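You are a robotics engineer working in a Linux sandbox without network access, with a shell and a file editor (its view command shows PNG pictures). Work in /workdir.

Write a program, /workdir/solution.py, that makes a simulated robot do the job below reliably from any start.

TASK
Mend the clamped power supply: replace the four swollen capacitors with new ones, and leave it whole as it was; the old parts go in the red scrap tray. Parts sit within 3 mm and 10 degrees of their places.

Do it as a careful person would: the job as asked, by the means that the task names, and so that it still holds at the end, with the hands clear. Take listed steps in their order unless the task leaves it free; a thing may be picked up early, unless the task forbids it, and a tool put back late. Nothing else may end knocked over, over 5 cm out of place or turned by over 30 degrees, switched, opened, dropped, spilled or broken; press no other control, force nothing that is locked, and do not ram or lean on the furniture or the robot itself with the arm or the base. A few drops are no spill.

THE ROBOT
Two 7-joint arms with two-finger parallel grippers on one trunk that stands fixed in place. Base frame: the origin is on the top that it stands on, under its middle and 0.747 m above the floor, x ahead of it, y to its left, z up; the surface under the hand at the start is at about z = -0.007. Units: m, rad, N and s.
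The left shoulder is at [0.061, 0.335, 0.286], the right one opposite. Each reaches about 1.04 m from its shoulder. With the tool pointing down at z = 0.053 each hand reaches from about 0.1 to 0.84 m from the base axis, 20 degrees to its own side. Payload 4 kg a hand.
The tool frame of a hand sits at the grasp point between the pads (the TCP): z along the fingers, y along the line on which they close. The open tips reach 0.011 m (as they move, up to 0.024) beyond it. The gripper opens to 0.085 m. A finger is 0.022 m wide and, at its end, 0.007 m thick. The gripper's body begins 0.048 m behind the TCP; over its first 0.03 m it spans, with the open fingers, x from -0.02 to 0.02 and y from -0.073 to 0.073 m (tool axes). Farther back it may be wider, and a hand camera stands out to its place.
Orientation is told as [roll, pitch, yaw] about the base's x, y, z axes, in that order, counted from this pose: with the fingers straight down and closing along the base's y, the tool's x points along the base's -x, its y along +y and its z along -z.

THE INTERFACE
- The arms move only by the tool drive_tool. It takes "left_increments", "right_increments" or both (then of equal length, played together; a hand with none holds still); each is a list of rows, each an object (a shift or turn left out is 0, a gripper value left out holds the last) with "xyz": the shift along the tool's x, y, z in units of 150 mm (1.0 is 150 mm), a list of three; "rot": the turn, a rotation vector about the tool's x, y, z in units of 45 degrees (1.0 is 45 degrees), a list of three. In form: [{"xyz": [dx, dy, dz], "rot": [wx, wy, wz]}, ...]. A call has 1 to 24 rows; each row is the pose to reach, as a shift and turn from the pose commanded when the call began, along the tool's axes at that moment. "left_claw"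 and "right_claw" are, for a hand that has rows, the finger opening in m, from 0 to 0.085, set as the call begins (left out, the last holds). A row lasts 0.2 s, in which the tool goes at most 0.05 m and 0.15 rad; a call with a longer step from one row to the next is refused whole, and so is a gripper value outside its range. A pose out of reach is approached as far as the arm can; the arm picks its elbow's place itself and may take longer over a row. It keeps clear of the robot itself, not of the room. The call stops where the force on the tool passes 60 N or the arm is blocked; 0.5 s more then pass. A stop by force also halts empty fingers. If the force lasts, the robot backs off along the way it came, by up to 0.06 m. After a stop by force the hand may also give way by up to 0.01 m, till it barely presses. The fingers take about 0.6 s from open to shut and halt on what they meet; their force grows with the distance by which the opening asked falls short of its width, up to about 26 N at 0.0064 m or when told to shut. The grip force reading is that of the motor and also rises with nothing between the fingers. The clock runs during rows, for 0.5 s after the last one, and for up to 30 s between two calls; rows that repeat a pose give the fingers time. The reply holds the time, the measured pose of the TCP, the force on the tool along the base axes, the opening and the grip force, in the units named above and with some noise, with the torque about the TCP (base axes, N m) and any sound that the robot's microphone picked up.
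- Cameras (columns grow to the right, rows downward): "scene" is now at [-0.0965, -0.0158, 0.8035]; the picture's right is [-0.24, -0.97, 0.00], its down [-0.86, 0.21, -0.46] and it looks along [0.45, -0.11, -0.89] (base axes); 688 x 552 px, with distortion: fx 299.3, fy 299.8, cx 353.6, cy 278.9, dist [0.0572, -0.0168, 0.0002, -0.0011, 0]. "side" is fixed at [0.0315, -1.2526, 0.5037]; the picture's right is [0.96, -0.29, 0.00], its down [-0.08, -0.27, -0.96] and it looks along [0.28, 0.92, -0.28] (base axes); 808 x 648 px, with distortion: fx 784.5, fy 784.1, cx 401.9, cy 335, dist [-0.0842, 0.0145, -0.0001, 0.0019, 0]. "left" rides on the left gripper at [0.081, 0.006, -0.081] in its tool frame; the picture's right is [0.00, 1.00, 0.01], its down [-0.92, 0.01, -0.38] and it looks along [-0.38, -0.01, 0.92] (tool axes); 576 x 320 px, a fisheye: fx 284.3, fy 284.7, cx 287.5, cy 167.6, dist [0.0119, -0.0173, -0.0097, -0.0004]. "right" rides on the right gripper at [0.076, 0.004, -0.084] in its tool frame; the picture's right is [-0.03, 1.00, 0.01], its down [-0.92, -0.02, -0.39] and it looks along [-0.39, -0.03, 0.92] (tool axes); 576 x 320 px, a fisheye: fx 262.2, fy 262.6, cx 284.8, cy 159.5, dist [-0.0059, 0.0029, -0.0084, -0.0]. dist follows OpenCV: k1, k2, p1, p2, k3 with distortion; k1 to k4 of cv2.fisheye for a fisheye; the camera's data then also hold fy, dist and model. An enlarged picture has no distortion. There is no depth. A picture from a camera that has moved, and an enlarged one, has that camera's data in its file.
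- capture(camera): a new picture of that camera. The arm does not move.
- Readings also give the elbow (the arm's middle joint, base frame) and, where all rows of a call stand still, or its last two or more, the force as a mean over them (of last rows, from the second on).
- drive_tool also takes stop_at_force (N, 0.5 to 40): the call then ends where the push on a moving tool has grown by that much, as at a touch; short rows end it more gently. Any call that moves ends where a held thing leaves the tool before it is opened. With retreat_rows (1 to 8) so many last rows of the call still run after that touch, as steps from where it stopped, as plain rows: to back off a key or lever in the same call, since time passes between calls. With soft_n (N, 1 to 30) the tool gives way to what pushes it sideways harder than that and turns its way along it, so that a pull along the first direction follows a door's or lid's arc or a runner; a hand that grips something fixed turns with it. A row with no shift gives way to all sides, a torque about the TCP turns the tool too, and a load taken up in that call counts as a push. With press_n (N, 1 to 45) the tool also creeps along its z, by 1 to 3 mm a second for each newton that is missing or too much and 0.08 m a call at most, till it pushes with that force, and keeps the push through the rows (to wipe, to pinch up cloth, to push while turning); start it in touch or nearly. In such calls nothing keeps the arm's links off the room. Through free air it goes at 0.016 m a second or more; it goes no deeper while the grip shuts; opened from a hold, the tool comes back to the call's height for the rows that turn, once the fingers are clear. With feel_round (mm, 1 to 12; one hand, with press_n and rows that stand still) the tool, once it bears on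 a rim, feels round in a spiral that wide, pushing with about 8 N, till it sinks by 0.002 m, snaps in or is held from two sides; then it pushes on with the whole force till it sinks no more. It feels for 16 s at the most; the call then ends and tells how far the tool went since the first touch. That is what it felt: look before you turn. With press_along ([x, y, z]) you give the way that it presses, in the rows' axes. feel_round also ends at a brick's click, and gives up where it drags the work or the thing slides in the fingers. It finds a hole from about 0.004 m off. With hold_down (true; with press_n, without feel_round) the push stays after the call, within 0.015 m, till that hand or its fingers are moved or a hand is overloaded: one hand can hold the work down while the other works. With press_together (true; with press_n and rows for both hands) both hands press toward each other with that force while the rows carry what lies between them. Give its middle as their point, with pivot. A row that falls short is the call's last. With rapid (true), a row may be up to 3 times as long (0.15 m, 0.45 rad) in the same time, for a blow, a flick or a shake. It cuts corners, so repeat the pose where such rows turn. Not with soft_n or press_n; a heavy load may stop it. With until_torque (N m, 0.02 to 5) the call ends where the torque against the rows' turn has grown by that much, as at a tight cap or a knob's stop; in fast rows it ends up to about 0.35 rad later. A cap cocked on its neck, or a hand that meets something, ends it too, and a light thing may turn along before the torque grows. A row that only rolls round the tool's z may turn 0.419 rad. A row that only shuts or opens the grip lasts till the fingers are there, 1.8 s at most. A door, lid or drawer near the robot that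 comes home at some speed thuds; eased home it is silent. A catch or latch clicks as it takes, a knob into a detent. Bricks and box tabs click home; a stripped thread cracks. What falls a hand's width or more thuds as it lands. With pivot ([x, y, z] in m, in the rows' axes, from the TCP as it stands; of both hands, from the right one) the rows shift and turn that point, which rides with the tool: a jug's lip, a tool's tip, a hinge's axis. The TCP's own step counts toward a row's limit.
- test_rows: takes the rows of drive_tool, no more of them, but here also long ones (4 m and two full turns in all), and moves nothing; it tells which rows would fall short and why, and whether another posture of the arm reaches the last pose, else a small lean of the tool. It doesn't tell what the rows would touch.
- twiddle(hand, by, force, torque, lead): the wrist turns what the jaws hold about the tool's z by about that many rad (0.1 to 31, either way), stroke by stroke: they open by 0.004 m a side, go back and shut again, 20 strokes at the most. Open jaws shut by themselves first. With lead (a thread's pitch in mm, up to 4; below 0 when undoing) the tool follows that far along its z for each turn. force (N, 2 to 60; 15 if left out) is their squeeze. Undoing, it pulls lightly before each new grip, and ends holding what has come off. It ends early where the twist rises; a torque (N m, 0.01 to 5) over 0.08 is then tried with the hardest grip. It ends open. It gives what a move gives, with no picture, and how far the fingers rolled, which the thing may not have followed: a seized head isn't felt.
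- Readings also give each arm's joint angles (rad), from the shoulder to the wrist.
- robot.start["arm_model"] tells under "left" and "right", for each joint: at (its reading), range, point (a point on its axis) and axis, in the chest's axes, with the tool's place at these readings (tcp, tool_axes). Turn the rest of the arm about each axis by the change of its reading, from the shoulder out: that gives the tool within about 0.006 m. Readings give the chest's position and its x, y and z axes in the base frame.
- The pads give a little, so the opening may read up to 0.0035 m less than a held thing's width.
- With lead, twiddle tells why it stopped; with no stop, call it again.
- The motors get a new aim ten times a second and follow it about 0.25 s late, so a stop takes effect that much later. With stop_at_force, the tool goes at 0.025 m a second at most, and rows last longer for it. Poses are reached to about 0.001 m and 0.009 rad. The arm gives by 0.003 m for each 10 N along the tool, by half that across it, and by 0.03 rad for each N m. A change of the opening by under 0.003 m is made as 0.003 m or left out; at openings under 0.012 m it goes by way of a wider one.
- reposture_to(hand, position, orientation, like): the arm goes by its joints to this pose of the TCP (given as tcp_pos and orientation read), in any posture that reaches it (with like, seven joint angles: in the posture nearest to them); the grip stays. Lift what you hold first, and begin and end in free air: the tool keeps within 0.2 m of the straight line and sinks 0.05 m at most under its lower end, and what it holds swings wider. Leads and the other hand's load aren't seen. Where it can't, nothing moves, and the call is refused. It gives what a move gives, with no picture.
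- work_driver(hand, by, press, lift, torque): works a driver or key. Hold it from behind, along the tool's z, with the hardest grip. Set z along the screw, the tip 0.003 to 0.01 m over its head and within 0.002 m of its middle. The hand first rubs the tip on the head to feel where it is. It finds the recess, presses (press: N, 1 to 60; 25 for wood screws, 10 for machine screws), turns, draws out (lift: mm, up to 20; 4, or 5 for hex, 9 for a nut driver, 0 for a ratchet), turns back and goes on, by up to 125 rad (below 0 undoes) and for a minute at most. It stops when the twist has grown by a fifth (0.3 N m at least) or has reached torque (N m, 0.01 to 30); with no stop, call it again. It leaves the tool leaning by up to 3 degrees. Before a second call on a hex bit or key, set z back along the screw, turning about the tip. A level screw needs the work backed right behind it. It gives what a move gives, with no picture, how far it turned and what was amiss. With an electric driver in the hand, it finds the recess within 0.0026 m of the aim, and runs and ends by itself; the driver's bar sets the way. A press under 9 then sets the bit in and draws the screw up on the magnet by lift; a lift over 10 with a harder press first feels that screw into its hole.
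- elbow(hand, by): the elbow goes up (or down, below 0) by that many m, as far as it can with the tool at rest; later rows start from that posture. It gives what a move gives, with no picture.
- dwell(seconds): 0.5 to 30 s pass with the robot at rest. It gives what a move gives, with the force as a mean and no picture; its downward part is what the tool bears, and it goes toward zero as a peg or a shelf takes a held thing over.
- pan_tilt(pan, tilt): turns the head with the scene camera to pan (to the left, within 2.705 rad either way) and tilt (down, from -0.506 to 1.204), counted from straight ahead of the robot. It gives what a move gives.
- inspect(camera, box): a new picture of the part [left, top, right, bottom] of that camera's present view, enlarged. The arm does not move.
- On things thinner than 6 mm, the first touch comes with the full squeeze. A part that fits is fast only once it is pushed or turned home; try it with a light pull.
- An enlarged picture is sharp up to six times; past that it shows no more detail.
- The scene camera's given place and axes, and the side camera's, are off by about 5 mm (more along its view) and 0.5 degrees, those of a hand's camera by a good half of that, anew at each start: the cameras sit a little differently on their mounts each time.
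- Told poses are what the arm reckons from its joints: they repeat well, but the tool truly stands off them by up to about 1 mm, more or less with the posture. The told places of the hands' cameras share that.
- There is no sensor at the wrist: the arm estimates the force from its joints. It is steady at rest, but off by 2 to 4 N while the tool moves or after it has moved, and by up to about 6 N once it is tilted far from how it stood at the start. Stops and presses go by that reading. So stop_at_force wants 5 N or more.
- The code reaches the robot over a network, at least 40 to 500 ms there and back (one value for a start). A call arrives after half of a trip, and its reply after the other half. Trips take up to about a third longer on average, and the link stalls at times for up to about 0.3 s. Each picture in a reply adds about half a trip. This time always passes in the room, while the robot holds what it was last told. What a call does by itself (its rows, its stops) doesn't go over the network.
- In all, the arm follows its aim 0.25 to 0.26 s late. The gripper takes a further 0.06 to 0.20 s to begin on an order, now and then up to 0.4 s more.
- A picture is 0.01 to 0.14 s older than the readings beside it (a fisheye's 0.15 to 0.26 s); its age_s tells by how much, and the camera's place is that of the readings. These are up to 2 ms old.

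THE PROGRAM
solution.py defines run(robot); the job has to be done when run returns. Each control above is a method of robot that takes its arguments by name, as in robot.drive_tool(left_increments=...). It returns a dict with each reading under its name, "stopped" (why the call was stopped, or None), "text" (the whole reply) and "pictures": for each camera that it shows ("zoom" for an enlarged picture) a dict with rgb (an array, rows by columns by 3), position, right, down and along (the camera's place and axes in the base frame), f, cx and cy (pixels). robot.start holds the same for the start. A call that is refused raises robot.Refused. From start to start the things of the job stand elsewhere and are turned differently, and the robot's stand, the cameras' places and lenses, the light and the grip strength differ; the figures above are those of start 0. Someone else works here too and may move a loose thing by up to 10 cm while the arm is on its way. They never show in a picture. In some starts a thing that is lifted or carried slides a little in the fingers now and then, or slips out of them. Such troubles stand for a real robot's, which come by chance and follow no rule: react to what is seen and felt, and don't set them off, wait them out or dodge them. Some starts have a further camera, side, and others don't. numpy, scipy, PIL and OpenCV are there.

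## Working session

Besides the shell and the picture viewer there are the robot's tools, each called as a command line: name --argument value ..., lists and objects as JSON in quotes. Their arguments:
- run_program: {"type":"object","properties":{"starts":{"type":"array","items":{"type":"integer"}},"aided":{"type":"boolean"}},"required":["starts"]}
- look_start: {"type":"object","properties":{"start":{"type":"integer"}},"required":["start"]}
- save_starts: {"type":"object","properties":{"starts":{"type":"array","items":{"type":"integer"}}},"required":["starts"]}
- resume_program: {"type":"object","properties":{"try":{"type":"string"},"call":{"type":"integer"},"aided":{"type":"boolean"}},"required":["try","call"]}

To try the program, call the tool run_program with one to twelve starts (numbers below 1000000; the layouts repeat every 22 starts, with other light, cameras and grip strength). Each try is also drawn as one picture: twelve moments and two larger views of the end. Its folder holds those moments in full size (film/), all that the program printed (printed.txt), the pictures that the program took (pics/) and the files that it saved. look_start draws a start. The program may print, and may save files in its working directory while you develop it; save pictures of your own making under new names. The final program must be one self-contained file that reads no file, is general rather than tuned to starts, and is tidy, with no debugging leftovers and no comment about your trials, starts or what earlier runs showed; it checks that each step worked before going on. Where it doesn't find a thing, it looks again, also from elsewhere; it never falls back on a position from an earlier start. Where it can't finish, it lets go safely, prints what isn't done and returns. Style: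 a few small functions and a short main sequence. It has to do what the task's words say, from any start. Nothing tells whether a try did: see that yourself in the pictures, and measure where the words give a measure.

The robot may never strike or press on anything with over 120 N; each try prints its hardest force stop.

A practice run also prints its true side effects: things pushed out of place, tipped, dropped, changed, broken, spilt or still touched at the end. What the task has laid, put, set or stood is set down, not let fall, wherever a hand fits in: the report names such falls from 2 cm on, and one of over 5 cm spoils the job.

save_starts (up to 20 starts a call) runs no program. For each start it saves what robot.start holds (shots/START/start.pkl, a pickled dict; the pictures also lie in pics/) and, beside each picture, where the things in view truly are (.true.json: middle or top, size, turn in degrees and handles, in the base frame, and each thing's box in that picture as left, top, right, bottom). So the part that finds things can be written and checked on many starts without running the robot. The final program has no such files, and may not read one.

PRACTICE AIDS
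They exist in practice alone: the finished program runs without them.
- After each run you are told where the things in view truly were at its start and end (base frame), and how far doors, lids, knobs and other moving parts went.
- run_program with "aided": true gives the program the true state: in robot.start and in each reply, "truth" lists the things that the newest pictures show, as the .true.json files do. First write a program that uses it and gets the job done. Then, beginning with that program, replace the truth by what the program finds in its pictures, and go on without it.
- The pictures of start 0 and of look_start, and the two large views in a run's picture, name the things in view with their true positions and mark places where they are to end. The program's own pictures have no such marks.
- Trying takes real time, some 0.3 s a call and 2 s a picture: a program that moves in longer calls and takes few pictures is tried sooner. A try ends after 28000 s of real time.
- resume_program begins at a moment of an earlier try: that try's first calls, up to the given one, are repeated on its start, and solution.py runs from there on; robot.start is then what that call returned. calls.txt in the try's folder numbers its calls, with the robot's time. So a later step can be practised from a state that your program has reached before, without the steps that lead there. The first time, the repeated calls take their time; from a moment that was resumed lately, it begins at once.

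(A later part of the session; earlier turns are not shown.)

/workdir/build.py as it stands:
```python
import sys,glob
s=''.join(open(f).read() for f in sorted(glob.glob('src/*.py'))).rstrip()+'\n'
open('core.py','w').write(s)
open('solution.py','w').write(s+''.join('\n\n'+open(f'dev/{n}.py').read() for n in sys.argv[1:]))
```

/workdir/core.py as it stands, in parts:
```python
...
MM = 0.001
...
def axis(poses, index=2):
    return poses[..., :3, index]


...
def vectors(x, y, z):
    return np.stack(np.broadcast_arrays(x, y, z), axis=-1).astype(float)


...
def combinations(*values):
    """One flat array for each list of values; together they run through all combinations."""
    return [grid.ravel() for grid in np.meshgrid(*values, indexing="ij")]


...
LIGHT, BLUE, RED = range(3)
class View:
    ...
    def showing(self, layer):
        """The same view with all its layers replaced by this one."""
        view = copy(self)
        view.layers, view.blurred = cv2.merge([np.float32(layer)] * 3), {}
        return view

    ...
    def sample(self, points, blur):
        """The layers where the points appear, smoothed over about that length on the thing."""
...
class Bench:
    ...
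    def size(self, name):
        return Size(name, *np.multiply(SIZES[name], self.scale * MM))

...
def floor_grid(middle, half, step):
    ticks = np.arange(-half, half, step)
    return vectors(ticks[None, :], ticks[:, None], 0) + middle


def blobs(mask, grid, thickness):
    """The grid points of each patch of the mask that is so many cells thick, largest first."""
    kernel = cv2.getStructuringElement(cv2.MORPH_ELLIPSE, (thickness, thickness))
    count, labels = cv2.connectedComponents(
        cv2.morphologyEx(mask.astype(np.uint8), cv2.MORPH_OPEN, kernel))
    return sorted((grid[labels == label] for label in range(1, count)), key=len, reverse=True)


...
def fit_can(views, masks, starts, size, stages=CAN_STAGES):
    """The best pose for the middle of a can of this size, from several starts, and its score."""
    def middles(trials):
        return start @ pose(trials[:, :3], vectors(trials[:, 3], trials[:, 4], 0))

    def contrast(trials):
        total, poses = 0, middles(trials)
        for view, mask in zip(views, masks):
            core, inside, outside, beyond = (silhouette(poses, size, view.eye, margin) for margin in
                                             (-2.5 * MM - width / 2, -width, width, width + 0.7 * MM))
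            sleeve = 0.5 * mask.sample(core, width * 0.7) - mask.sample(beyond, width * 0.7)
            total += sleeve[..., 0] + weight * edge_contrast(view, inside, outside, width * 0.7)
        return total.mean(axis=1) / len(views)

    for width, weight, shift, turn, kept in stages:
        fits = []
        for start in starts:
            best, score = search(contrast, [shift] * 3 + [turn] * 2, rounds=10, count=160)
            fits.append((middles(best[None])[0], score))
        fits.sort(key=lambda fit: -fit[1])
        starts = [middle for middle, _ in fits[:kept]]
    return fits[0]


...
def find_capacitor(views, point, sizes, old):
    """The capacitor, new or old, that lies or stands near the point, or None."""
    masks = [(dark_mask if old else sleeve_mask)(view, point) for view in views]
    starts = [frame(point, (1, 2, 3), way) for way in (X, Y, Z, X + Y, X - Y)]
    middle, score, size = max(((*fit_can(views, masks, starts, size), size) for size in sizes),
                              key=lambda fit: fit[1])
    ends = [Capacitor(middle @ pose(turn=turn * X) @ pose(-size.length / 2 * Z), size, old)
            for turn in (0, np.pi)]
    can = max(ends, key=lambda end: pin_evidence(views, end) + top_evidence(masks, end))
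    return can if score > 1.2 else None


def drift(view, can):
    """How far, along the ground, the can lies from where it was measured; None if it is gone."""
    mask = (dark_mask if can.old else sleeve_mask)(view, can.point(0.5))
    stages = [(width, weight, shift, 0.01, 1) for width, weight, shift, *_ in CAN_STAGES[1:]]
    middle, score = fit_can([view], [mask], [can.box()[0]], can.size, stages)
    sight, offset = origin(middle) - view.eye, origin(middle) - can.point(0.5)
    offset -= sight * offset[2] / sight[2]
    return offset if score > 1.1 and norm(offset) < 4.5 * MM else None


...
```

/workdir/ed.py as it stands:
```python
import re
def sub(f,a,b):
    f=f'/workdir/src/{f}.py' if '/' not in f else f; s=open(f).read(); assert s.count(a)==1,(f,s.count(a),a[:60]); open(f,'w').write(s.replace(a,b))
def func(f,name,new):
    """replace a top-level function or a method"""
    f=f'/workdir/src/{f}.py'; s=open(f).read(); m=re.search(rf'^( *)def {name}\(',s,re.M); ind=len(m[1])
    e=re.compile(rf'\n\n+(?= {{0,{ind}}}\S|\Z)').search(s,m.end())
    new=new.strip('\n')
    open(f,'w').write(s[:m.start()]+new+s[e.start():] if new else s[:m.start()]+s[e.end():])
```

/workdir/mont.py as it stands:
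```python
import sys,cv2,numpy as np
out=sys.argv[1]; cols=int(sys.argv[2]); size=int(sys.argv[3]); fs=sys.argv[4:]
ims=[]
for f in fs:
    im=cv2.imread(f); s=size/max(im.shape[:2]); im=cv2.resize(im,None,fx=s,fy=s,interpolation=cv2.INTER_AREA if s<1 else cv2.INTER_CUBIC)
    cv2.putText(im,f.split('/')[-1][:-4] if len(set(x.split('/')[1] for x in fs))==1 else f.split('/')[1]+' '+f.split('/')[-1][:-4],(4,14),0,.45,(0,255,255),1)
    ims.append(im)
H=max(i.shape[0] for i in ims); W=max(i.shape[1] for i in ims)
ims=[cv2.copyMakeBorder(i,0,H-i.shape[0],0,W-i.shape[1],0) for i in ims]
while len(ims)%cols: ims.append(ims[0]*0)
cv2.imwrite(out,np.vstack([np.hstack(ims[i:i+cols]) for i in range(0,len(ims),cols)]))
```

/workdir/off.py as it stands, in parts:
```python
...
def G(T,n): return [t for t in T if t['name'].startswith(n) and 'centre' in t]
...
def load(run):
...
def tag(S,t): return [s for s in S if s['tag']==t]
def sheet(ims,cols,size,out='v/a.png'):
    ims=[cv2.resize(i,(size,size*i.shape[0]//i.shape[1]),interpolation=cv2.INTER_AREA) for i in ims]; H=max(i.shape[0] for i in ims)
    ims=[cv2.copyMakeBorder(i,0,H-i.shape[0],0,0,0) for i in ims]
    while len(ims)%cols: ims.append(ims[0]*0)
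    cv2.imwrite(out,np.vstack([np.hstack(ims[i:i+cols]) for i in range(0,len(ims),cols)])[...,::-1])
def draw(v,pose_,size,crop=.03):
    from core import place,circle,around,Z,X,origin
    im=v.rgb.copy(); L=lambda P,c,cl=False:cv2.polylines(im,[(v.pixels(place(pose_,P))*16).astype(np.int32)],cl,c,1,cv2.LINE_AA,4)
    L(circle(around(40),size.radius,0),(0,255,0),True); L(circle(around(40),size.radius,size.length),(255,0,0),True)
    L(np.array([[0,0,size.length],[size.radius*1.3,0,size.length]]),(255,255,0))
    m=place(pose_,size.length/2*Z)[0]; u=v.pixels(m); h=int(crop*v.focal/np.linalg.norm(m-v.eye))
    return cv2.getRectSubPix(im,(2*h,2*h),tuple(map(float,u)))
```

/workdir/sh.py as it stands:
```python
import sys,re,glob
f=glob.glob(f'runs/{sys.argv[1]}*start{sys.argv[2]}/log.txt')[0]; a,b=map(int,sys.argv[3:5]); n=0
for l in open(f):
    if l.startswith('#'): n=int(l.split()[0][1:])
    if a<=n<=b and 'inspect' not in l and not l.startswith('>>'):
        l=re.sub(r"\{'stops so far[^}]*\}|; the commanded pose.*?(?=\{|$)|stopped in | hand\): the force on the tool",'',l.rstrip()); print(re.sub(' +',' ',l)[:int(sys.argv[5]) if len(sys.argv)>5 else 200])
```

```bash
cd /workdir && cat > t7.py <<'E'
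import sys
from off import *; import core
run=sys.argv[1]; S=load(run); ims=[]
for s in [tag(S,'find_capacitor')[int(i)] for i in sys.argv[2:]]:
    views,point,sizes,old=s['args']; can=s['out']
    for v in views:
        if can: ims.append(draw(v,can.pose,can.size,.035))
        else: ims.append(v.rgb)
    for v in views:
        m=(core.dark_mask if old else core.sleeve_mask)(v,point); m.rgb=np.uint8(m.layers*255)
        ims.append(draw(m,can.pose,can.size,.035) if can else m.rgb)
sheet(ims,6,260)
E
python t7.py 022_start42 0 1 2 3
```

```text
(no output)
```

View /workdir/v/a.png

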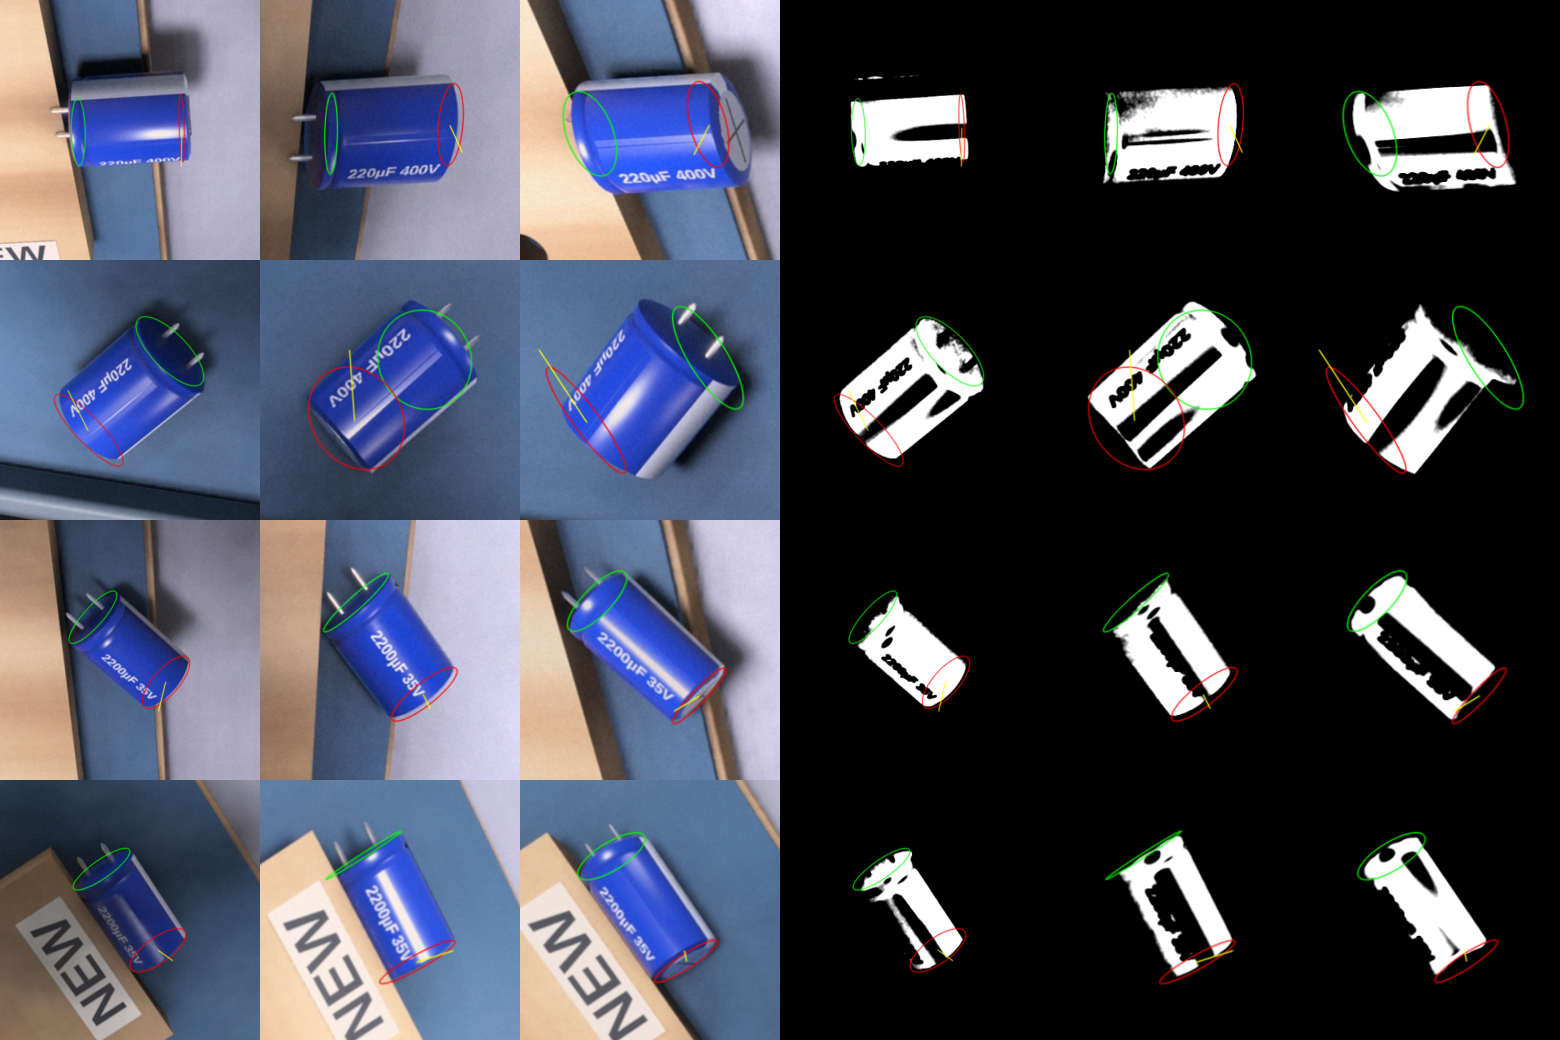

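```bash
cd /workdir && cat > t8.py <<'E'
import sys
from off import *; import core
from core import *
n=0
for d in sorted(glob.glob('runs/019_*')+glob.glob('runs/02[12]_*')):
    run=d[5:]; S=load(run)
    for i,s in enumerate(tag(S,'find_capacitor')):
        views,point,sizes,old=s['args']; can=s['out']
        T=G(s['now'] or [],'new cap')
        if n==0: print(T[0])
        n+=1
        t=min(T,key=lambda t:norm(np.array(t['centre'])-point)) if T else None
        if t is None or norm(np.array(t['centre'])-point)>.035: print(run,i,'no truth near',can and can.size.name); continue
        if can is None: print(run,i,'MISSED',(np.array(t['centre'])-point)*1e3); continue
        e=(np.array(t['centre'])-can.point(.5))*1e3
        a=e@axis(can.pose)
        if abs(a+3)>1.3 or norm(e-a*axis(can.pose))>1.8: print(run,i,can.size.name,e,round(a,1),axis(can.pose),(np.array(t['centre'])-point)*1e3)
print(n)
E
python t8.py
```

```text
{'name': 'new capacitor', 'centre': [0.186, 0.089, 0.022], 'size': [0.024, 0.024, 0.037], 'yaw': -178.0, 'tilt': 90, 'foot_top_z': [0.009, 0.036]}
019_start31 3 small [ 3.8  2.6 -0.6] -4.6 [-0.8 -0.6 -0. ] [  4.   -2.  -12.5]
019_start35 0 large [-1.4 -0.7  0.3] -1.2 [ 1.  -0.2 -0. ] [-6.7 -3.7 -9.7]
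021_start30 1 large [-2.9 -1.9  2.5] -3.5 [ 0.9  0.5 -0. ] [ -6.5  -4.2 -10.5]
021_start33 3 small [-2.1 -0.4 -2.5] -2.1 [ 1.   0.2 -0. ] [ -0.4  -6.1 -13.4]
021_start37 0 large [-1.6 -0.   0.4] -1.6 [ 1.   0.2 -0. ] [-10.   -3.    3.1]
021_start38 4 large [ 4.   1.9 -0.4] -4.4 [-0.9 -0.4  0. ] [-9.1 -6.2  1.6]
021_start38 5 MISSED [-9.8 -6.2  6.6]
021_start38 6 small [-2.5 -3.5 -0.3] -1.4 [ 0.2  0.3 -0.9] [-0.7 -9.3  6.6]
022_start27 6 small [ 4.6 -1.2 -0.4] -4.7 [-0.9  0.4 -0. ] [ 4.4 -2.2 -1.2]
022_start34 5 small [-1.   1.6 -0.4] -1.5 [ 0.9 -0.4 -0. ] [-0.4  0.8 -2. ]
022_start38 0 no truth near None
022_start40 0 large [-4.6  1.6 -1. ] -4.9 [ 1.  -0.3  0. ] [-8.3  1.1  2. ]
022_start41 4 no truth near None
022_start42 0 small [-3.8  2.8 -8.3] -3.5 [ 0.1 -1.   0.1] [-6.   6.4  2.1]
022_start42 5 no truth near None
022_start42 6 no truth near None
022_start42 7 no truth near None
022_start42 8 no truth near None
022_start43 1 large [ 0.6 -3.1 -1.9] -3.2 [-0.2  1.  -0. ] [-6.8 -5.1  0.9]
179
```

```bash
cd /workdir && cat > t7.py <<'E'
import sys
from off import *; import core
ims=[]
for a in sys.argv[1:]:
    r,st,i=a.split(':'); s=tag(load(f'{r}_start{st}'),'find_capacitor')[int(i)]
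    views,point,sizes,old=s['args']; can=s['out']
    for v in views:
        if can: ims.append(draw(v,can.pose,can.size,.035))
        else: ims.append(cv2.resize(v.rgb,(400,400)))
    for v in views:
        m=(core.dark_mask if old else core.sleeve_mask)(v,point); m.rgb=np.uint8(m.layers*255)
        ims.append(draw(m,can.pose,can.size,.035) if can else cv2.resize(m.rgb,(400,400)))
sheet(ims,6,200)
E
python t7.py 021:38:5 021:38:6 022:38:0 022:41:4 021:30:1 021:33:3 022:43:1; python sh.py 022 41 208 232 | cut -c1-200
```

```text
#208 389 drive l [ 275.9 -385.1 108.4] [ 1 20 144] F [ 0.1 -1.4 -0.2] w 60.3 q3 0.0 {'left_claw': 0.06}
<< drift [-0. 0.7 0. ]
#210 390 drive l [ 287.1 -392.7 69.3] [ 1 20 144] F [-0.6 -1.4 1.4] w 33.3 q3 0.0 {'left_claw': 0.0328}
#211 392 drive l [ 294.6 -398.6 42.9] [ 1 20 144] F [-0.7 -0.3 0.9] w 33.3 q3 0.01 {'stop_at_force': 8}
#212 393 drive l [ 294.6 -398.7 43.2] [ 1 20 144] F [-0.8 -0.3 1.2] w 23.7 q3 0.01 {'left_claw': 0.0}
#213 395 drive l [ 290.8 -396.8 54.2] [ 1 20 144] F [-0.6 -0.1 0.4] w 23.7 q3 0.01
#214 397 drive l [ 270.2 -380.2 127.1] [ 1 20 144] F [-0.5 -2. 0. ] w 23.7 q3 0.0
#215 400 repos l [426.5 -55.4 156.9] [ -9 -21 -139] F [ 0.8 -0.8 -0.7] w 23.7 q3 -0.0
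#216 402 repos l [450.1 25.7 125.9] [-32 -35 -87] F [1.2 0. 0.4] w 23.7 q3 0.01
#217 403 repos l [453.2 45.2 108.5] [-36 -31 -80] F [0.4 0.6 0.8] w 23.7 q3 0.0
#218 404 drive l [452.8 45.2 82. ] [-36 -31 -80] F [0.4 0.1 0. ] w 23.7 q3 0.0
#219 408 drive l [452.9 44.9 43.1] [-36 -31 -80] F [1.4 0.3 0.5] w 23.7 q3 -0.0 {'stop_at_force': 6} row 16 (left changed by as much as was asked
#220 409 drive l [452.9 44.8 43. ] [-36 -31 -80] F [1.3 0.2 0.4] w 35.7 q3 -0.0 {'left_claw': 0.0357}
#221 410 drive l [460.8 53.3 53.9] [-36 -31 -80] F [ 1. -0.1 0.2] w 35.7 q3 0.0
#222 411 drive l [460.1 52.7 113.7] [-36 -30 -80] F [ 1.2 -0.7 -0.1] w 35.7 q3 0.01
<< lay_aside [436.5 22.1 15.9]
#223 414 repos l [451.3 47.9 115.9] [ 0 0 -120] F [-0.4 0.5 0.1] w 35.7 q3 0.03
#224 416 drive l [451.4 47.7 116. ] [ 0 0 -120] F [-0.3 0.6 0.2] w 85.2 q3 0.03 {'left_claw': 0.085}
#226 418 drive l [340.9 -3.4 115.5] [ 0 0 -120] F [ 0.8 -0.1 -0.6] w 85.2 q3 0.03 {'left_claw': 0.085}
#228 420 drive l [462.2 -73.1 115.6] [ 0 0 -120] F [ 0.5 -0.6 0.5] w 85.2 q3 0.02 {'left_claw': 0.085}
<< find_capacitor None
SETBACK the new capacitor can't be taken by its foot
#230 426 drive l [462.2 -73.3 156.4] [ 0 0 -120] F [-0.1 0.7 0.2] w 85.2 q3 0.03
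#231 431 repos l [420.8 330.4 800.7] [ 27 56 -149] F [-2.8 -1.1 0.9] w 85.2 q3 0.01
```

View /workdir/v/a.png

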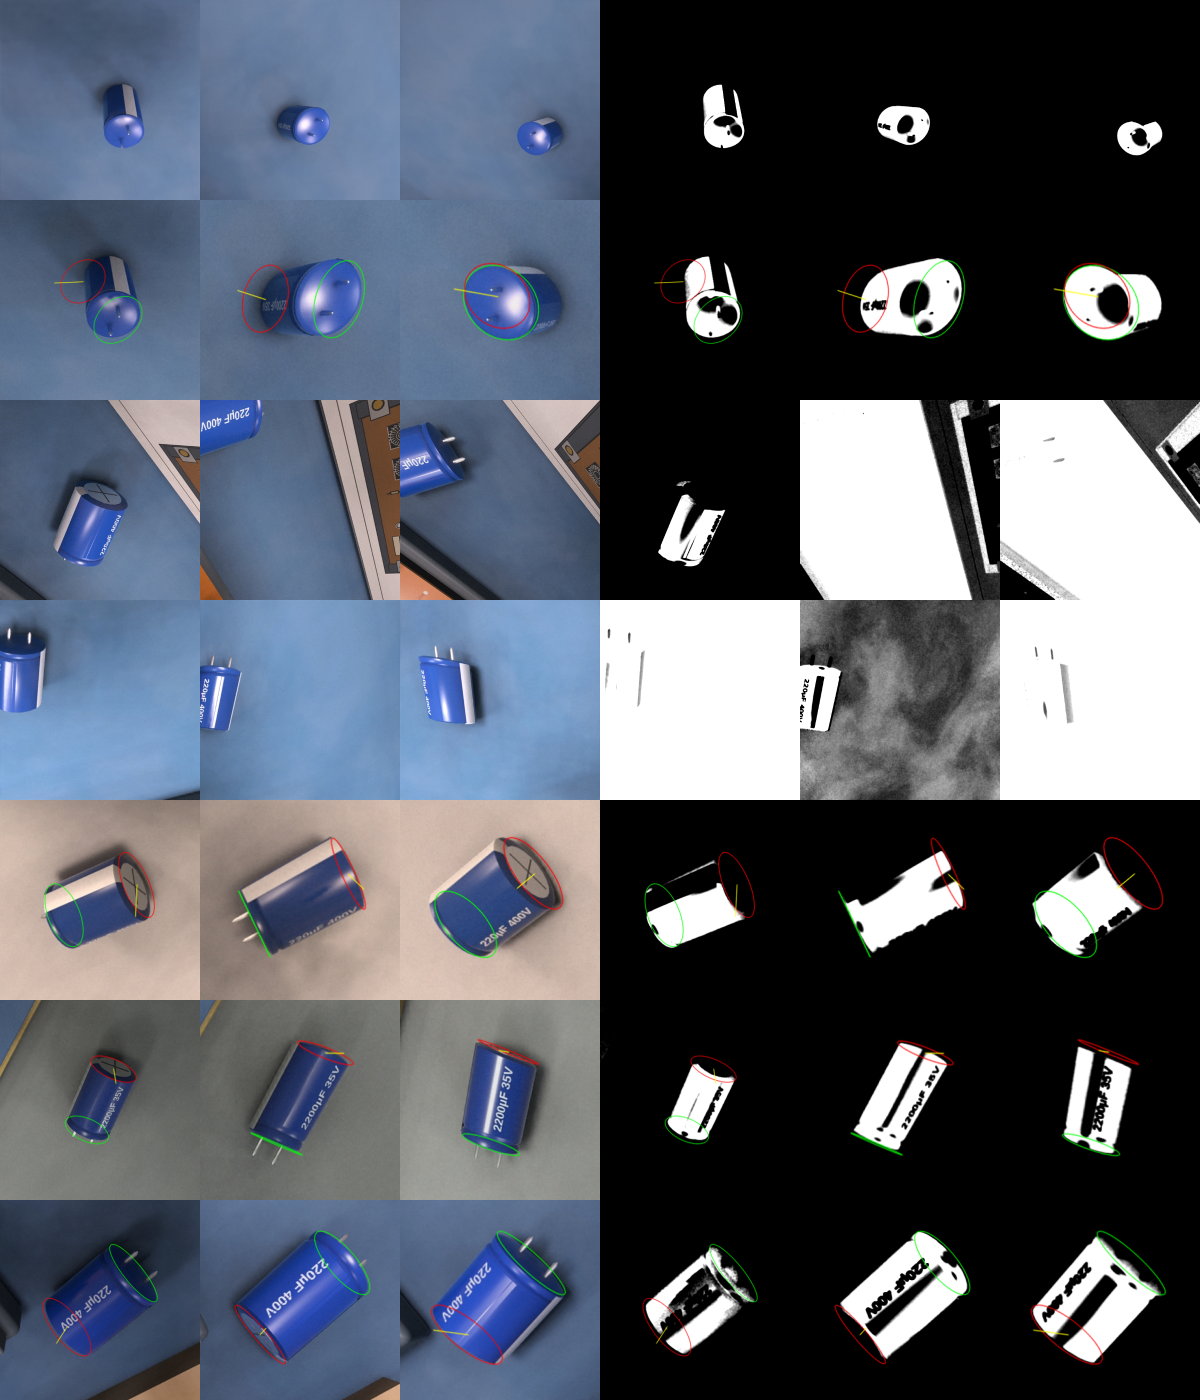

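```bash
cd /workdir && python - <<'E'
from ed import *
func('d_parts','sleeve_mask','''
def sleeve_mask(view, point, old):
    """A view whose layers all tell where a sleeve is: deep blue on a new can, dark on an old one.

    Gaps that lettering, stripe and gloss leave in it are closed.
    """
    near = view.sample(floor_grid(point, 0.02, MM), 0.5 * MM).reshape(-1, 3)
    layers = cv2.GaussianBlur(view.layers, (0, 0), 1)
    if old:
        sleeve = np.median(near[np.argsort(near[:, LIGHT] + np.abs(near[:, BLUE] + 0.1))[:150]], axis=0)
        mask = (0.4 - norm((layers - sleeve) * [0.7, 1, 1], axis=-1)) / 0.15
    else:
        mask = (layers[..., BLUE] - np.percentile(near[:, BLUE], 99) + 0.42) / 0.14
    return view.showing(closed(np.clip(mask, 0, 1), 7 * MM * view.focal / norm(point - view.eye)))
''')
func('d_parts','dark_mask','')
sub('d_parts','(dark_mask if old else sleeve_mask)(view, point) for view in views]\n','''sleeve_mask(view, point, old) for view in views]
    offsets = vectors(*combinations(*[np.linspace(-0.02, 0.02, 17)] * 3))
    filled = np.mean([mask.sample(point + offsets, 8 * MM)[:, 0] for mask in masks], axis=0)
    point = point + offsets[np.argmax(filled - 150 * norm(offsets, axis=1) ** 2)]
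''')
sub('d_parts','(dark_mask if can.old else sleeve_mask)(view, can.point(0.5))','sleeve_mask(view, can.point(0.5), can.old)')
sub('c_bench','def blobs(','''def closed(mask, width):
    """The mask with all gaps filled that are less than so many cells wide."""
    return cv2.morphologyEx(np.float32(mask), cv2.MORPH_CLOSE, np.ones([int(width) | 1] * 2))


def blobs(''')
E
python build.py log mech; cat > t9.py <<'E'
import sys,time
from off import *; import core
from core import *
from multiprocessing import Pool
cv2.setNumThreads(1)
def job(d):
    run=d[5:]; S=load(run); out=[]
    for i,s in enumerate(tag(S,'find_capacitor')):
        views,point,sizes,old=s['args']
        if old: continue
        T=G(s['now'] or [],'new cap')
        t=min(T,key=lambda t:norm(np.array(t['centre'])-point)) if T else None
        sc=[]; f0=core.fit_can
        def f(*a): o=f0(*a); sc.append(o[1]); return o
        core.fit_can=f; t0=time.time()
        can=core.find_capacitor(views,point,sizes,old); core.fit_can=f0
        sc=np.array(sc)*10
        if t is None or norm(np.array(t['centre'])-point)>.035: print(run,i,'no truth near',can and can.size.name,sc); continue
        if can is None: print(run,i,'MISSED',(np.array(t['centre'])-point)*1e3,sc); continue
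        e=(np.array(t['centre'])-can.point(.5))*1e3
        a=e@axis(can.pose); big=min(t['size'])>.0215; tilt=np.degrees(np.arccos(axis(can.pose)[2]))
        out.append((sc.max(),abs(sc[0]-sc[1]),a,norm(e-a*axis(can.pose)),tilt-t['tilt'],time.time()-t0))
        if abs(a+3)>2 or norm(e-a*axis(can.pose))>2.5 or big!=(can.size.name=='large') or abs(tilt-t['tilt'])>6 or abs(sc[0]-sc[1])<1: print(run,i,can.size.name,big,e,round(a,1),round(tilt),t['tilt'],sc,flush=True)
    return out
with Pool(2) as p: R=np.array(sum(p.map(job,sorted(sum((glob.glob(f'runs/{a}*') for a in sys.argv[1:]),[])),1),[]))
print(len(R)); print(np.percentile(R,(0,2,10,50,90,100),axis=0))
E
OMP_NUM_THREADS=1 python t9.py 019 021 022
```

```text
021_start22 3 small False [-1.1  2.6 -0.3] -2.7 96 90 [11.2 20.6]
021_start29 3 small False [ 3.5 -0.2 -1.1] -3.3 97 90 [ 9.5 18.6]
021_start29 6 small False [ 2.  -0.8 -0.9] -2.0 98 90 [ 6.9 20.2]
022_start35 0 small True [-2.1 -1.5 -6.8] 2.6 99 90 [12.3 16. ]
022_start38 0 no truth near None [3.4 6.8]
022_start41 1 large True [-1.6  1.3  0.7] -1.0 171 180 [17.1  9.7]
022_start42 5 no truth near None [5.5 6.3]
022_start42 6 no truth near None [4.8 5.4]
022_start42 7 no truth near None [5.1 5.8]
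022_start42 8 no truth near None [5.4 6.7]
022_start41 4 no truth near None [3.3 8.6]
173
[[14.8  1.5 -4.9  0.1 -9.4  2.9]
 [17.2  2.3 -4.3  0.1 -3.4  3. ]
 [18.6  5.4 -3.6  0.3 -2.2  3. ]
 [20.5  9.7 -2.8  0.8  0.1  3.2]
 [22.1 12.6 -2.   1.4  2.9  3.5]
 [23.1 13.6  2.6  6.8  8.6  4.5]]
```

```bash
cd /workdir && cat > t7.py <<'E'
import sys
from off import *; import core
ims=[]
for a in sys.argv[1:]:
    r,st,i=a.split(':'); s=tag(load(f'{r}_start{st}'),'find_capacitor')[int(i)]
    views,point,sizes,old=s['args']; can=core.find_capacitor(*s['args'])
    for v in views:
        if can: ims.append(draw(v,can.pose,can.size,.035))
        else: ims.append(cv2.resize(v.rgb,(400,400)))
    for v in views:
        m=core.sleeve_mask(v,point,old); m.rgb=np.uint8(m.layers*255)
        ims.append(draw(m,can.pose,can.size,.035) if can else cv2.resize(m.rgb,(400,400)))
sheet(ims,6,220)
E
python t7.py 022:35:0 022:41:1 021:29:6 021:22:3
```

```text
(no output)
```

View /workdir/v/a.png

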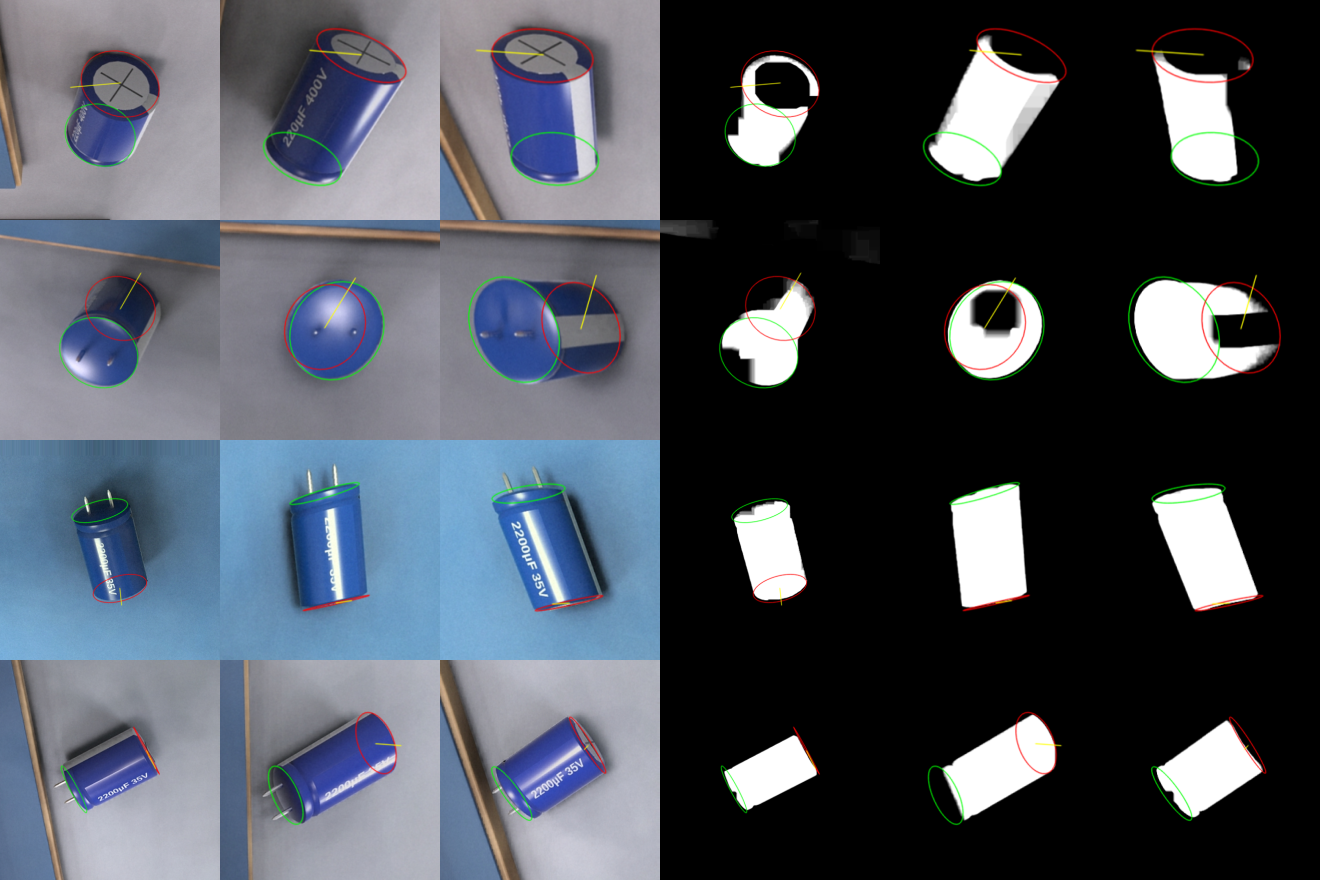

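```bash
cd /workdir && python - <<'E'
from ed import *
sub('d_parts','''    middle, score, size = max(((*fit_can(views, masks, starts, size), size) for size in sizes),
                              key=lambda fit: fit[1])
''','''    fits = [(*fit_can(views, masks, starts, size), size) for size in sizes]
    fits += [(*fit_can(views, masks, [fit[0] for fit in fits] * 2, size), size) for size in sizes]
    middle, score, size = max(fits, key=lambda fit: fit[1])
''')
sub('d_parts','rounds=10, count=160)','count=160)')
s=open('t9.py').read().replace("sc=np.array(sc)*10","sc0=np.array(sc)*10; sc=sc0.reshape(-1,2).max(axis=0)\n        if sc0[:2].max()<sc0.max()-1: print('gain',run,i,sc0)"); open('t9.py','w').write(s)
E
python build.py log mech; OMP_NUM_THREADS=1 timeout 570 python t9.py 022
```

```text
gain 022_start35 3 [ 9.2 11.7  9.2 17.8]
022_start42 5 no truth near None [5.6 7.5]
gain 022_start42 6 [5.1 4.6 5.2 7.6]
022_start42 6 no truth near None [5.2 7.6]
022_start42 7 no truth near None [5.3 5.5]
022_start42 8 no truth near None [6.3 7.6]
022_start38 0 no truth near None [4.6 6.9]
gain 022_start41 4 [0.1 7.5 9.2 8.9]
022_start41 4 no truth near None [9.2 8.9]
72
[[16.8  1.7 -4.9  0.1 -4.8  6.9]
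 [17.7  1.9 -4.5  0.1 -3.9  7. ]
 [18.9  5.3 -3.7  0.3 -2.6  7.1]
 [20.7  9.  -2.9  0.7 -0.   7.3]
 [21.8 12.1 -2.1  1.3  2.3  7.7]
 [22.9 13.3 -1.7  1.9  5.1  8.5]]
```

```bash
cd /workdir && python sh.py 022 23 385 412 | cut -c1-190; echo; python sh.py 022 40 322 331 | cut -c1-190;  python sh.py 022 40 344 374 | cut -c1-190; echo;  python sh.py 022 41 343 353 | cut -c1-190
```

```text
#385 690 drive r [365.2 48.3 81.9] [ 0 1 -123] F [-0.8 -1. -0.8] w 17.2 q3 -0.03
#386 693 drive r [365.3 49. 77. ] [ 0 1 -123] F [-0.3 -0.3 -1.9] w 17.2 q3 -0.03 {'stop_at_force': 6} row 10 (right changed by as much as was asked
#387 695 drive r [365.2 49.2 72.7] [ 0 1 -123] F [-3.1 -2.7 10.1] w 17.2 q3 -0.03 {'press_n': 10, 'press_along': [-0.008999878500492072, 0.003999827334867359, 0.9999515006080382]} {'heard': 
#388 696 drive r [365.2 49.3 72.7] [ 0 1 -123] F [-0.9 -1.1 -1.2] w 28.8 q3 -0.03 {'right_claw': 0.0292}
#389 698 drive r [364.5 47.6 127. ] [ 0 1 -123] F [-0.4 -0.2 -0.5] w 28.8 q3 -0.04
<< press_home None
#390 700 drive r [374.6 17.1 126.6] [ 0 1 -123] F [-0.9 -0.9 -0.3] w 60.1 q3 -0.04 {'right_claw': 0.06}
#392 701 drive r [332.3 44.3 126.5] [ 0 1 -123] F [ 0.6 -1.1 -0.7] w 60.1 q3 -0.05 {'right_claw': 0.06}
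<< fit_top (<small [362.1 46.2 33.8] z[ 8 10 99] x[ 7 99 -11]>, 0.943)
<< find_stripe (<small [362.1 46.2 33.8] z[ 8 10 99] x[ 7 99 -11]>, 0.5672559)
#394 704 drive r [342.9 14.3 126.2] [ 0 1 -123] F [-0.4 -0.1 -0.5] w 60.1 q3 -0.05 {'right_claw': 0.06}
#396 706 drive r [301.1 41.3 126.7] [ 0 1 -123] F [-0.2 0.8 0.1] w 60.1 q3 -0.05 {'right_claw': 0.06}
<< fit_top (<small [364.3 44.9 36.9] z[ 4 17 98] x[ 7 98 -18]>, 1.155)
<< find_stripe (<small [364.3 44.9 36.9] z[ 4 17 98] x[ 7 98 -18]>, 0.6907813)
#398 708 drive r [366.7 57.8 111.9] [ 4 -10 -124] F [ 0.9 -1.1 -2.4] w 31.9 q3 -0.01 {'right_claw': 0.0315}
#399 709 drive r [366.6 56.7 100. ] [ 4 -9 -124] F [ 0. -1. -1.] w 31.9 q3 -0.01 {'right_claw': 0.0315}
#400 711 drive r [366. 50.7 72.2] [ 4 -9 -124] F [ 0.2 -1.6 -1.1] w 31.9 q3 -0.0 {'stop_at_force': 8}
#401 712 drive r [364.9 52.1 72.8] [ 4 -10 -124] F [-2.6 -0.6 -0.6] w 17.6 q3 -0.01 {'right_claw': 0.0}
<< take_by_top None
#402 714 drive r [366.8 53.8 85.3] [ 4 -9 -124] F [-0.4 0.6 -1.3] w 17.2 q3 -0.01 {'heard': 'pop'}
#403 715 drive r [367.2 62.1 131.6] [ 4 -9 -124] F [-0.1 -1.6 -2.7] w 17.2 q3 -0.01
#404 717 repos r [365.5 48.5 132.1] [ 0 0 -123] F [ 0.7 -1.2 -1.7] w 17.2 q3 -0.03
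#405 718 drive r [387.8 28.4 131.8] [ 0 0 -123] F [-1. -1.3 -0.4] w 17.2 q3 -0.03
#407 720 drive r [337.5 61.1 132. ] [ 0 0 -123] F [-0.9 -0.1 -1.3] w 17.2 q3 -0.03
<< fit_seat (<small [365.3 49.1 35.7] z[ 0 0 100] x[ 7 100 0]>, 0.735)
#409 722 drive r [365.8 48.9 107.3] [ 0 0 -123] F [-1. -1.7 -2.1] w 17.2 q3 -0.03
<< fit_top (<small [367.7 53. 71. ] z[ -7 -15 99] x[ 5 99 15]>, 1.202)
#411 724 drive r [366.1 50.2 84. ] [ 1 -9 -124] F [ 0.5 -1.3 -1.6] w 17.2 q3 -0.01
<< fit_top (<small [365.6 48.8 47.7] z[ 0 0 100] x[ 8 100 0]>, 1.204)

<< spot_new_parts ([249.5 -82.5 20. ])
<< plan_pick (-8.807, aside, left, [252.2 -82.3 38.6] z[ -1 -2 -100] x[ 99 -11 -1], 0.041)
#325 566 repos l [252.5 -81.2 108.4] [ 1 -1 174] F [ 3.7 -1.2 2. ] w 59.7 q3 0.0
#326 567 drive l [253.1 -81.1 108.4] [ 1 -1 174] F [ 3.8 -1.1 1.9] w 59.7 q3 0.0 {'left_claw': 0.06}
<< drift [ 0.8 -0.2 0. ]
#328 568 drive l [252.8 -81.7 66.3] [ 1 -1 174] F [ 1.8 -1.8 0.5] w 41.6 q3 -0.0 {'left_claw': 0.0415}
#329 570 drive l [252.6 -82.2 48.4] [ 1 -1 174] F [ 0.8 -1. 0.7] w 42.0 q3 0.0 {'stop_at_force': 8} row 8 (left changed by as much as was asked
SETBACK something is in the fingers' way
#330 571 drive l [252.7 -82.5 48.5] [ 1 -1 174] F [ 1.3 -1.4 0.1] w 42.0 q3 0.0 {'left_claw': 0.0415}
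#331 572 drive l [253.7 -81.8 69.3] [ 1 -1 174] F [ 3. -1.3 -0.1] w 41.6 q3 0.0
#344 591 drive l [ 179.9 -152.5 120.5] [ 0 0 -180] F [ 1.8 -1.2 0.2] w 85.1 q3 -0.02 {'left_claw': 0.085}
<< find_capacitor <small [247.7 -71.9 19.2] z[-11 -99 -3] x[31 -7 95]>
<< plan_pick (-8.934, aside, left, [246.6 -83. 38.4] z[ -1 3 -100] x[-99 11 1], 0.041)
#346 607 repos l [247.3 -85.5 108.6] [ 2 1 -6] F [1.9 0.2 0.7] w 85.1 q3 0.04
#347 608 drive l [247.3 -85.5 108.5] [ 2 1 -6] F [1.8 0. 0.7] w 60.4 q3 0.04 {'left_claw': 0.06}
<< drift [-0.3 0.5 0. ]
#349 610 drive l [247.1 -82.9 66.4] [ 2 1 -6] F [ 1.2 -0.6 1.4] w 41.2 q3 0.03 {'left_claw': 0.0415}
#350 612 drive l [247. -81.8 38.4] [ 2 1 -6] F [0.9 0.1 1.9] w 41.2 q3 0.02 {'stop_at_force': 8}
#351 614 drive l [246.5 -82.5 38.5] [ 2 1 -6] F [ 2.8 -1. 1.4] w 32.5 q3 0.02 {'left_claw': 0.0}
#352 615 drive l [247.1 -83. 50.5] [ 2 1 -6] F [1.7 0.2 0.1] w 32.5 q3 0.04
#353 617 drive l [247.2 -85.1 129.1] [ 2 1 -6] F [ 1.1 -1. -1.3] w 32.5 q3 0.03
#354 620 repos l [560.1 36.6 111.4] [ 0 0 45] F [-1. -2.4 0.4] w 32.5 q3 0.02
#355 621 drive l [559.5 36.2 94. ] [ 0 0 45] F [0.9 0.4 0.8] w 32.5 q3 0.01
#356 626 drive l [560.1 36.5 38.4] [ 0 0 45] F [ 1.6 -0.6 1. ] w 32.5 q3 0.0 {'stop_at_force': 6} row 21 (left changed by as much as was asked
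#357 627 drive l [560.2 36.5 38.4] [ 0 0 45] F [ 1.5 -0.5 1.4] w 45.2 q3 0.0 {'left_claw': 0.0445}
#358 628 drive l [559.8 35.8 54.2] [ 0 0 45] F [ 2.2 -0.8 -2.7] w 45.2 q3 -0.0
#359 630 drive l [558.9 36.3 112.4] [ 0 0 45] F [ 0.6 -0.4 0.1] w 45.2 q3 -0.01
<< lay_aside [561.5 34.3 20. ]
#360 632 repos l [534.9 18.9 119.7] [ 0 0 30] F [2.5 1.2 0.6] w 45.2 q3 -0.03
#361 633 drive l [535.1 19. 119.8] [ 0 0 30] F [2.3 0.9 0.6] w 85.1 q3 -0.03 {'left_claw': 0.085}
#363 636 drive l [657.3 8.7 119.7] [ 0 0 30] F [ 0.1 -0.3 1.7] w 85.1 q3 -0.04 {'left_claw': 0.085}
#365 638 drive l [586.8 130.1 119.7] [ 0 0 30] F [ 1.9 -1.4 -0.5] w 85.1 q3 -0.04 {'left_claw': 0.085}
<< find_capacitor <small [552.7 43.8 19.1] z[ 71 -71 -1] x[29 28 91]>
<< plan_pick (-0.102, foot, right, [552.2 44.5 38.6] z[ -1 0 -100] x[ 71 -71 -1], 0.026)
#367 649 repos l [421.2 330. 801.1] [-27 56 148] F [ 0.5 -2.3 0.1] w 85.1 q3 0.02
#368 653 repos r [552.8 44.4 108.2] [ 0 0 135] F [ 0.6 -1.1 -1.3] w 28.3 q3 0.02
#369 654 drive r [552.7 44.5 108.4] [ 0 0 135] F [ 0.5 -1. -1.3] w 60.4 q3 0.02 {'right_claw': 0.06}
<< drift [-1.9 1.1 0. ]
#371 656 drive r [550. 45.8 66.2] [ 0 0 135] F [ 1.4 -0.7 -0.4] w 26.4 q3 0.02 {'right_claw': 0.0262}
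#372 658 drive r [550.2 45.3 38.6] [ 0 0 135] F [ 1.6 -0.6 -0.4] w 26.4 q3 0.02 {'stop_at_force': 8}
#373 660 drive r [550.2 45.4 38.6] [ 0 0 135] F [ 1.6 -0.6 -0.4] w 0.0 q3 0.02 {'right_claw': 0.0}
SETBACK the right hand doesn't hold the capacitor
#374 661 drive r [550.2 45.4 38.6] [ 0 0 135] F [ 1.6 -0.6 -0.4] w 26.0 q3 0.02 {'right_claw': 0.0262}

<< spot_new_parts ([ 510.4 -305.1 15.9])
<< plan_pick (-1.309, aside, right, [ 502.8 -320.1 34.2] z[ -1 -5 -100] x[ 3 -100 5], 0.026)
#345 629 repos r [ 618.6 -314. 475.7] [-17 23 140] F [-2. 0.3 3.2] w 28.8 q3 -0.01
#346 632 repos r [ 497.5 -328.8 125.5] [ 0 3 92] F [ 0. -0.3 3. ] w 28.8 q3 0.05
#347 633 repos r [ 503.6 -316.8 104.4] [ 1 3 92] F [-0.7 0.5 3.3] w 28.8 q3 0.0
#348 634 drive r [ 503.4 -316.7 104.2] [ 1 3 92] F [-0.7 0.1 2.8] w 60.0 q3 0.0 {'right_claw': 0.06}
<< drift [1.2 0. 0. ]
#350 636 drive r [ 503.8 -319. 62.6] [ 1 3 92] F [-1.1 0.5 3. ] w 26.1 q3 0.01 {'right_claw': 0.0261}
#351 638 drive r [ 503.8 -319.7 34.9] [ 1 3 92] F [-1.3 -0.9 3. ] w 26.1 q3 0.02 {'stop_at_force': 8}
#352 639 drive r [ 503.7 -319.7 34.9] [ 1 3 92] F [-1.3 -1. 2.9] w 0.0 q3 0.02 {'right_claw': 0.0}
SETBACK the right hand doesn't hold the capacitor
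#353 640 drive r [ 503.7 -319.6 34.9] [ 1 3 92] F [-1.3 -0.9 2.9] w 26.1 q3 0.02 {'right_claw': 0.0261}
```

```bash
cd /workdir && python mont.py v/a.png 3 450 runs/022_start40/z327.jpg runs/022_start40/z341.jpg runs/022_start40/z343.jpg runs/022_start40/z348.jpg runs/022_start23/z391.jpg runs/022_start23/z393.jpg; grep -n "find_capacitor\|plan_pick" runs/022_start40/log.txt | grep '<<' | cut -c1-150
```

```text
173:<< find_capacitor <large [ 194.9 -183.5   22.5] z[ 96 -27   4] x[26 95 17]>
181:<< find_capacitor <large [119.4  -6.3  11. ] z[54 84 -1] x[ 24 -15  96]>
189:<< find_capacitor <small [247.1 -71.5  19. ] z[-11 -99   2] x[-20   4  98]>
198:<< find_capacitor <small [190.2 140.8   5.9] z[-72 -69   4] x[ 15 -10  98]>
200:<< plan_pick (-2.386, aside, left, [ 205.9 -187.8   41.4] z[ -3 -26 -96] x[-27 -93  26], 0.045)
202:<< plan_pick (-1.339, foot, left, [123.3  -9.9  29.8] z[-23  14 -96] x[-54 -84   1], 0.033)
272:<< plan_pick (-2.390, aside, left, [ 205.9 -187.8   41.4] z[ -3 -26 -96] x[-27 -93  26], 0.045)
299:<< find_capacitor <large [546.   34.1  21.5] z[100   1   9] x[-8 56 83]>
301:<< plan_pick (-0.169, foot, right, [543.3  34.1  40.8] z[   9    0 -100] x[100   1   9], 0.033)
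367:<< plan_pick (-8.814, aside, left, [252.2 -82.3  38.6] z[  -1   -2 -100] x[ 99 -11  -1], 0.041)
369:<< plan_pick (-0.909, foot, right, [191.6 142.   25.3] z[  -4   -3 -100] x[72 69 -4], 0.026)
435:<< plan_pick (-8.807, aside, left, [252.2 -82.3  38.6] z[  -1   -2 -100] x[ 99 -11  -1], 0.041)
459:<< find_capacitor <small [247.7 -71.9  19.2] z[-11 -99  -3] x[31 -7 95]>
461:<< plan_pick (-8.934, aside, left, [246.6 -83.   38.4] z[  -1    3 -100] x[-99  11   1], 0.041)
486:<< find_capacitor <small [552.7  43.8  19.1] z[ 71 -71  -1] x[29 28 91]>
488:<< plan_pick (-0.102, foot, right, [552.2  44.5  38.6] z[  -1    0 -100] x[ 71 -71  -1], 0.026)
514:<< find_capacitor <small [505.7  76.8  19.8] z[ 77 -64  -3] x[10  8 99]>
516:<< plan_pick (-0.101, foot, left, [505.4  77.2  39.3] z[  -3    1 -100] x[ 77 -64  -3], 0.026)
```

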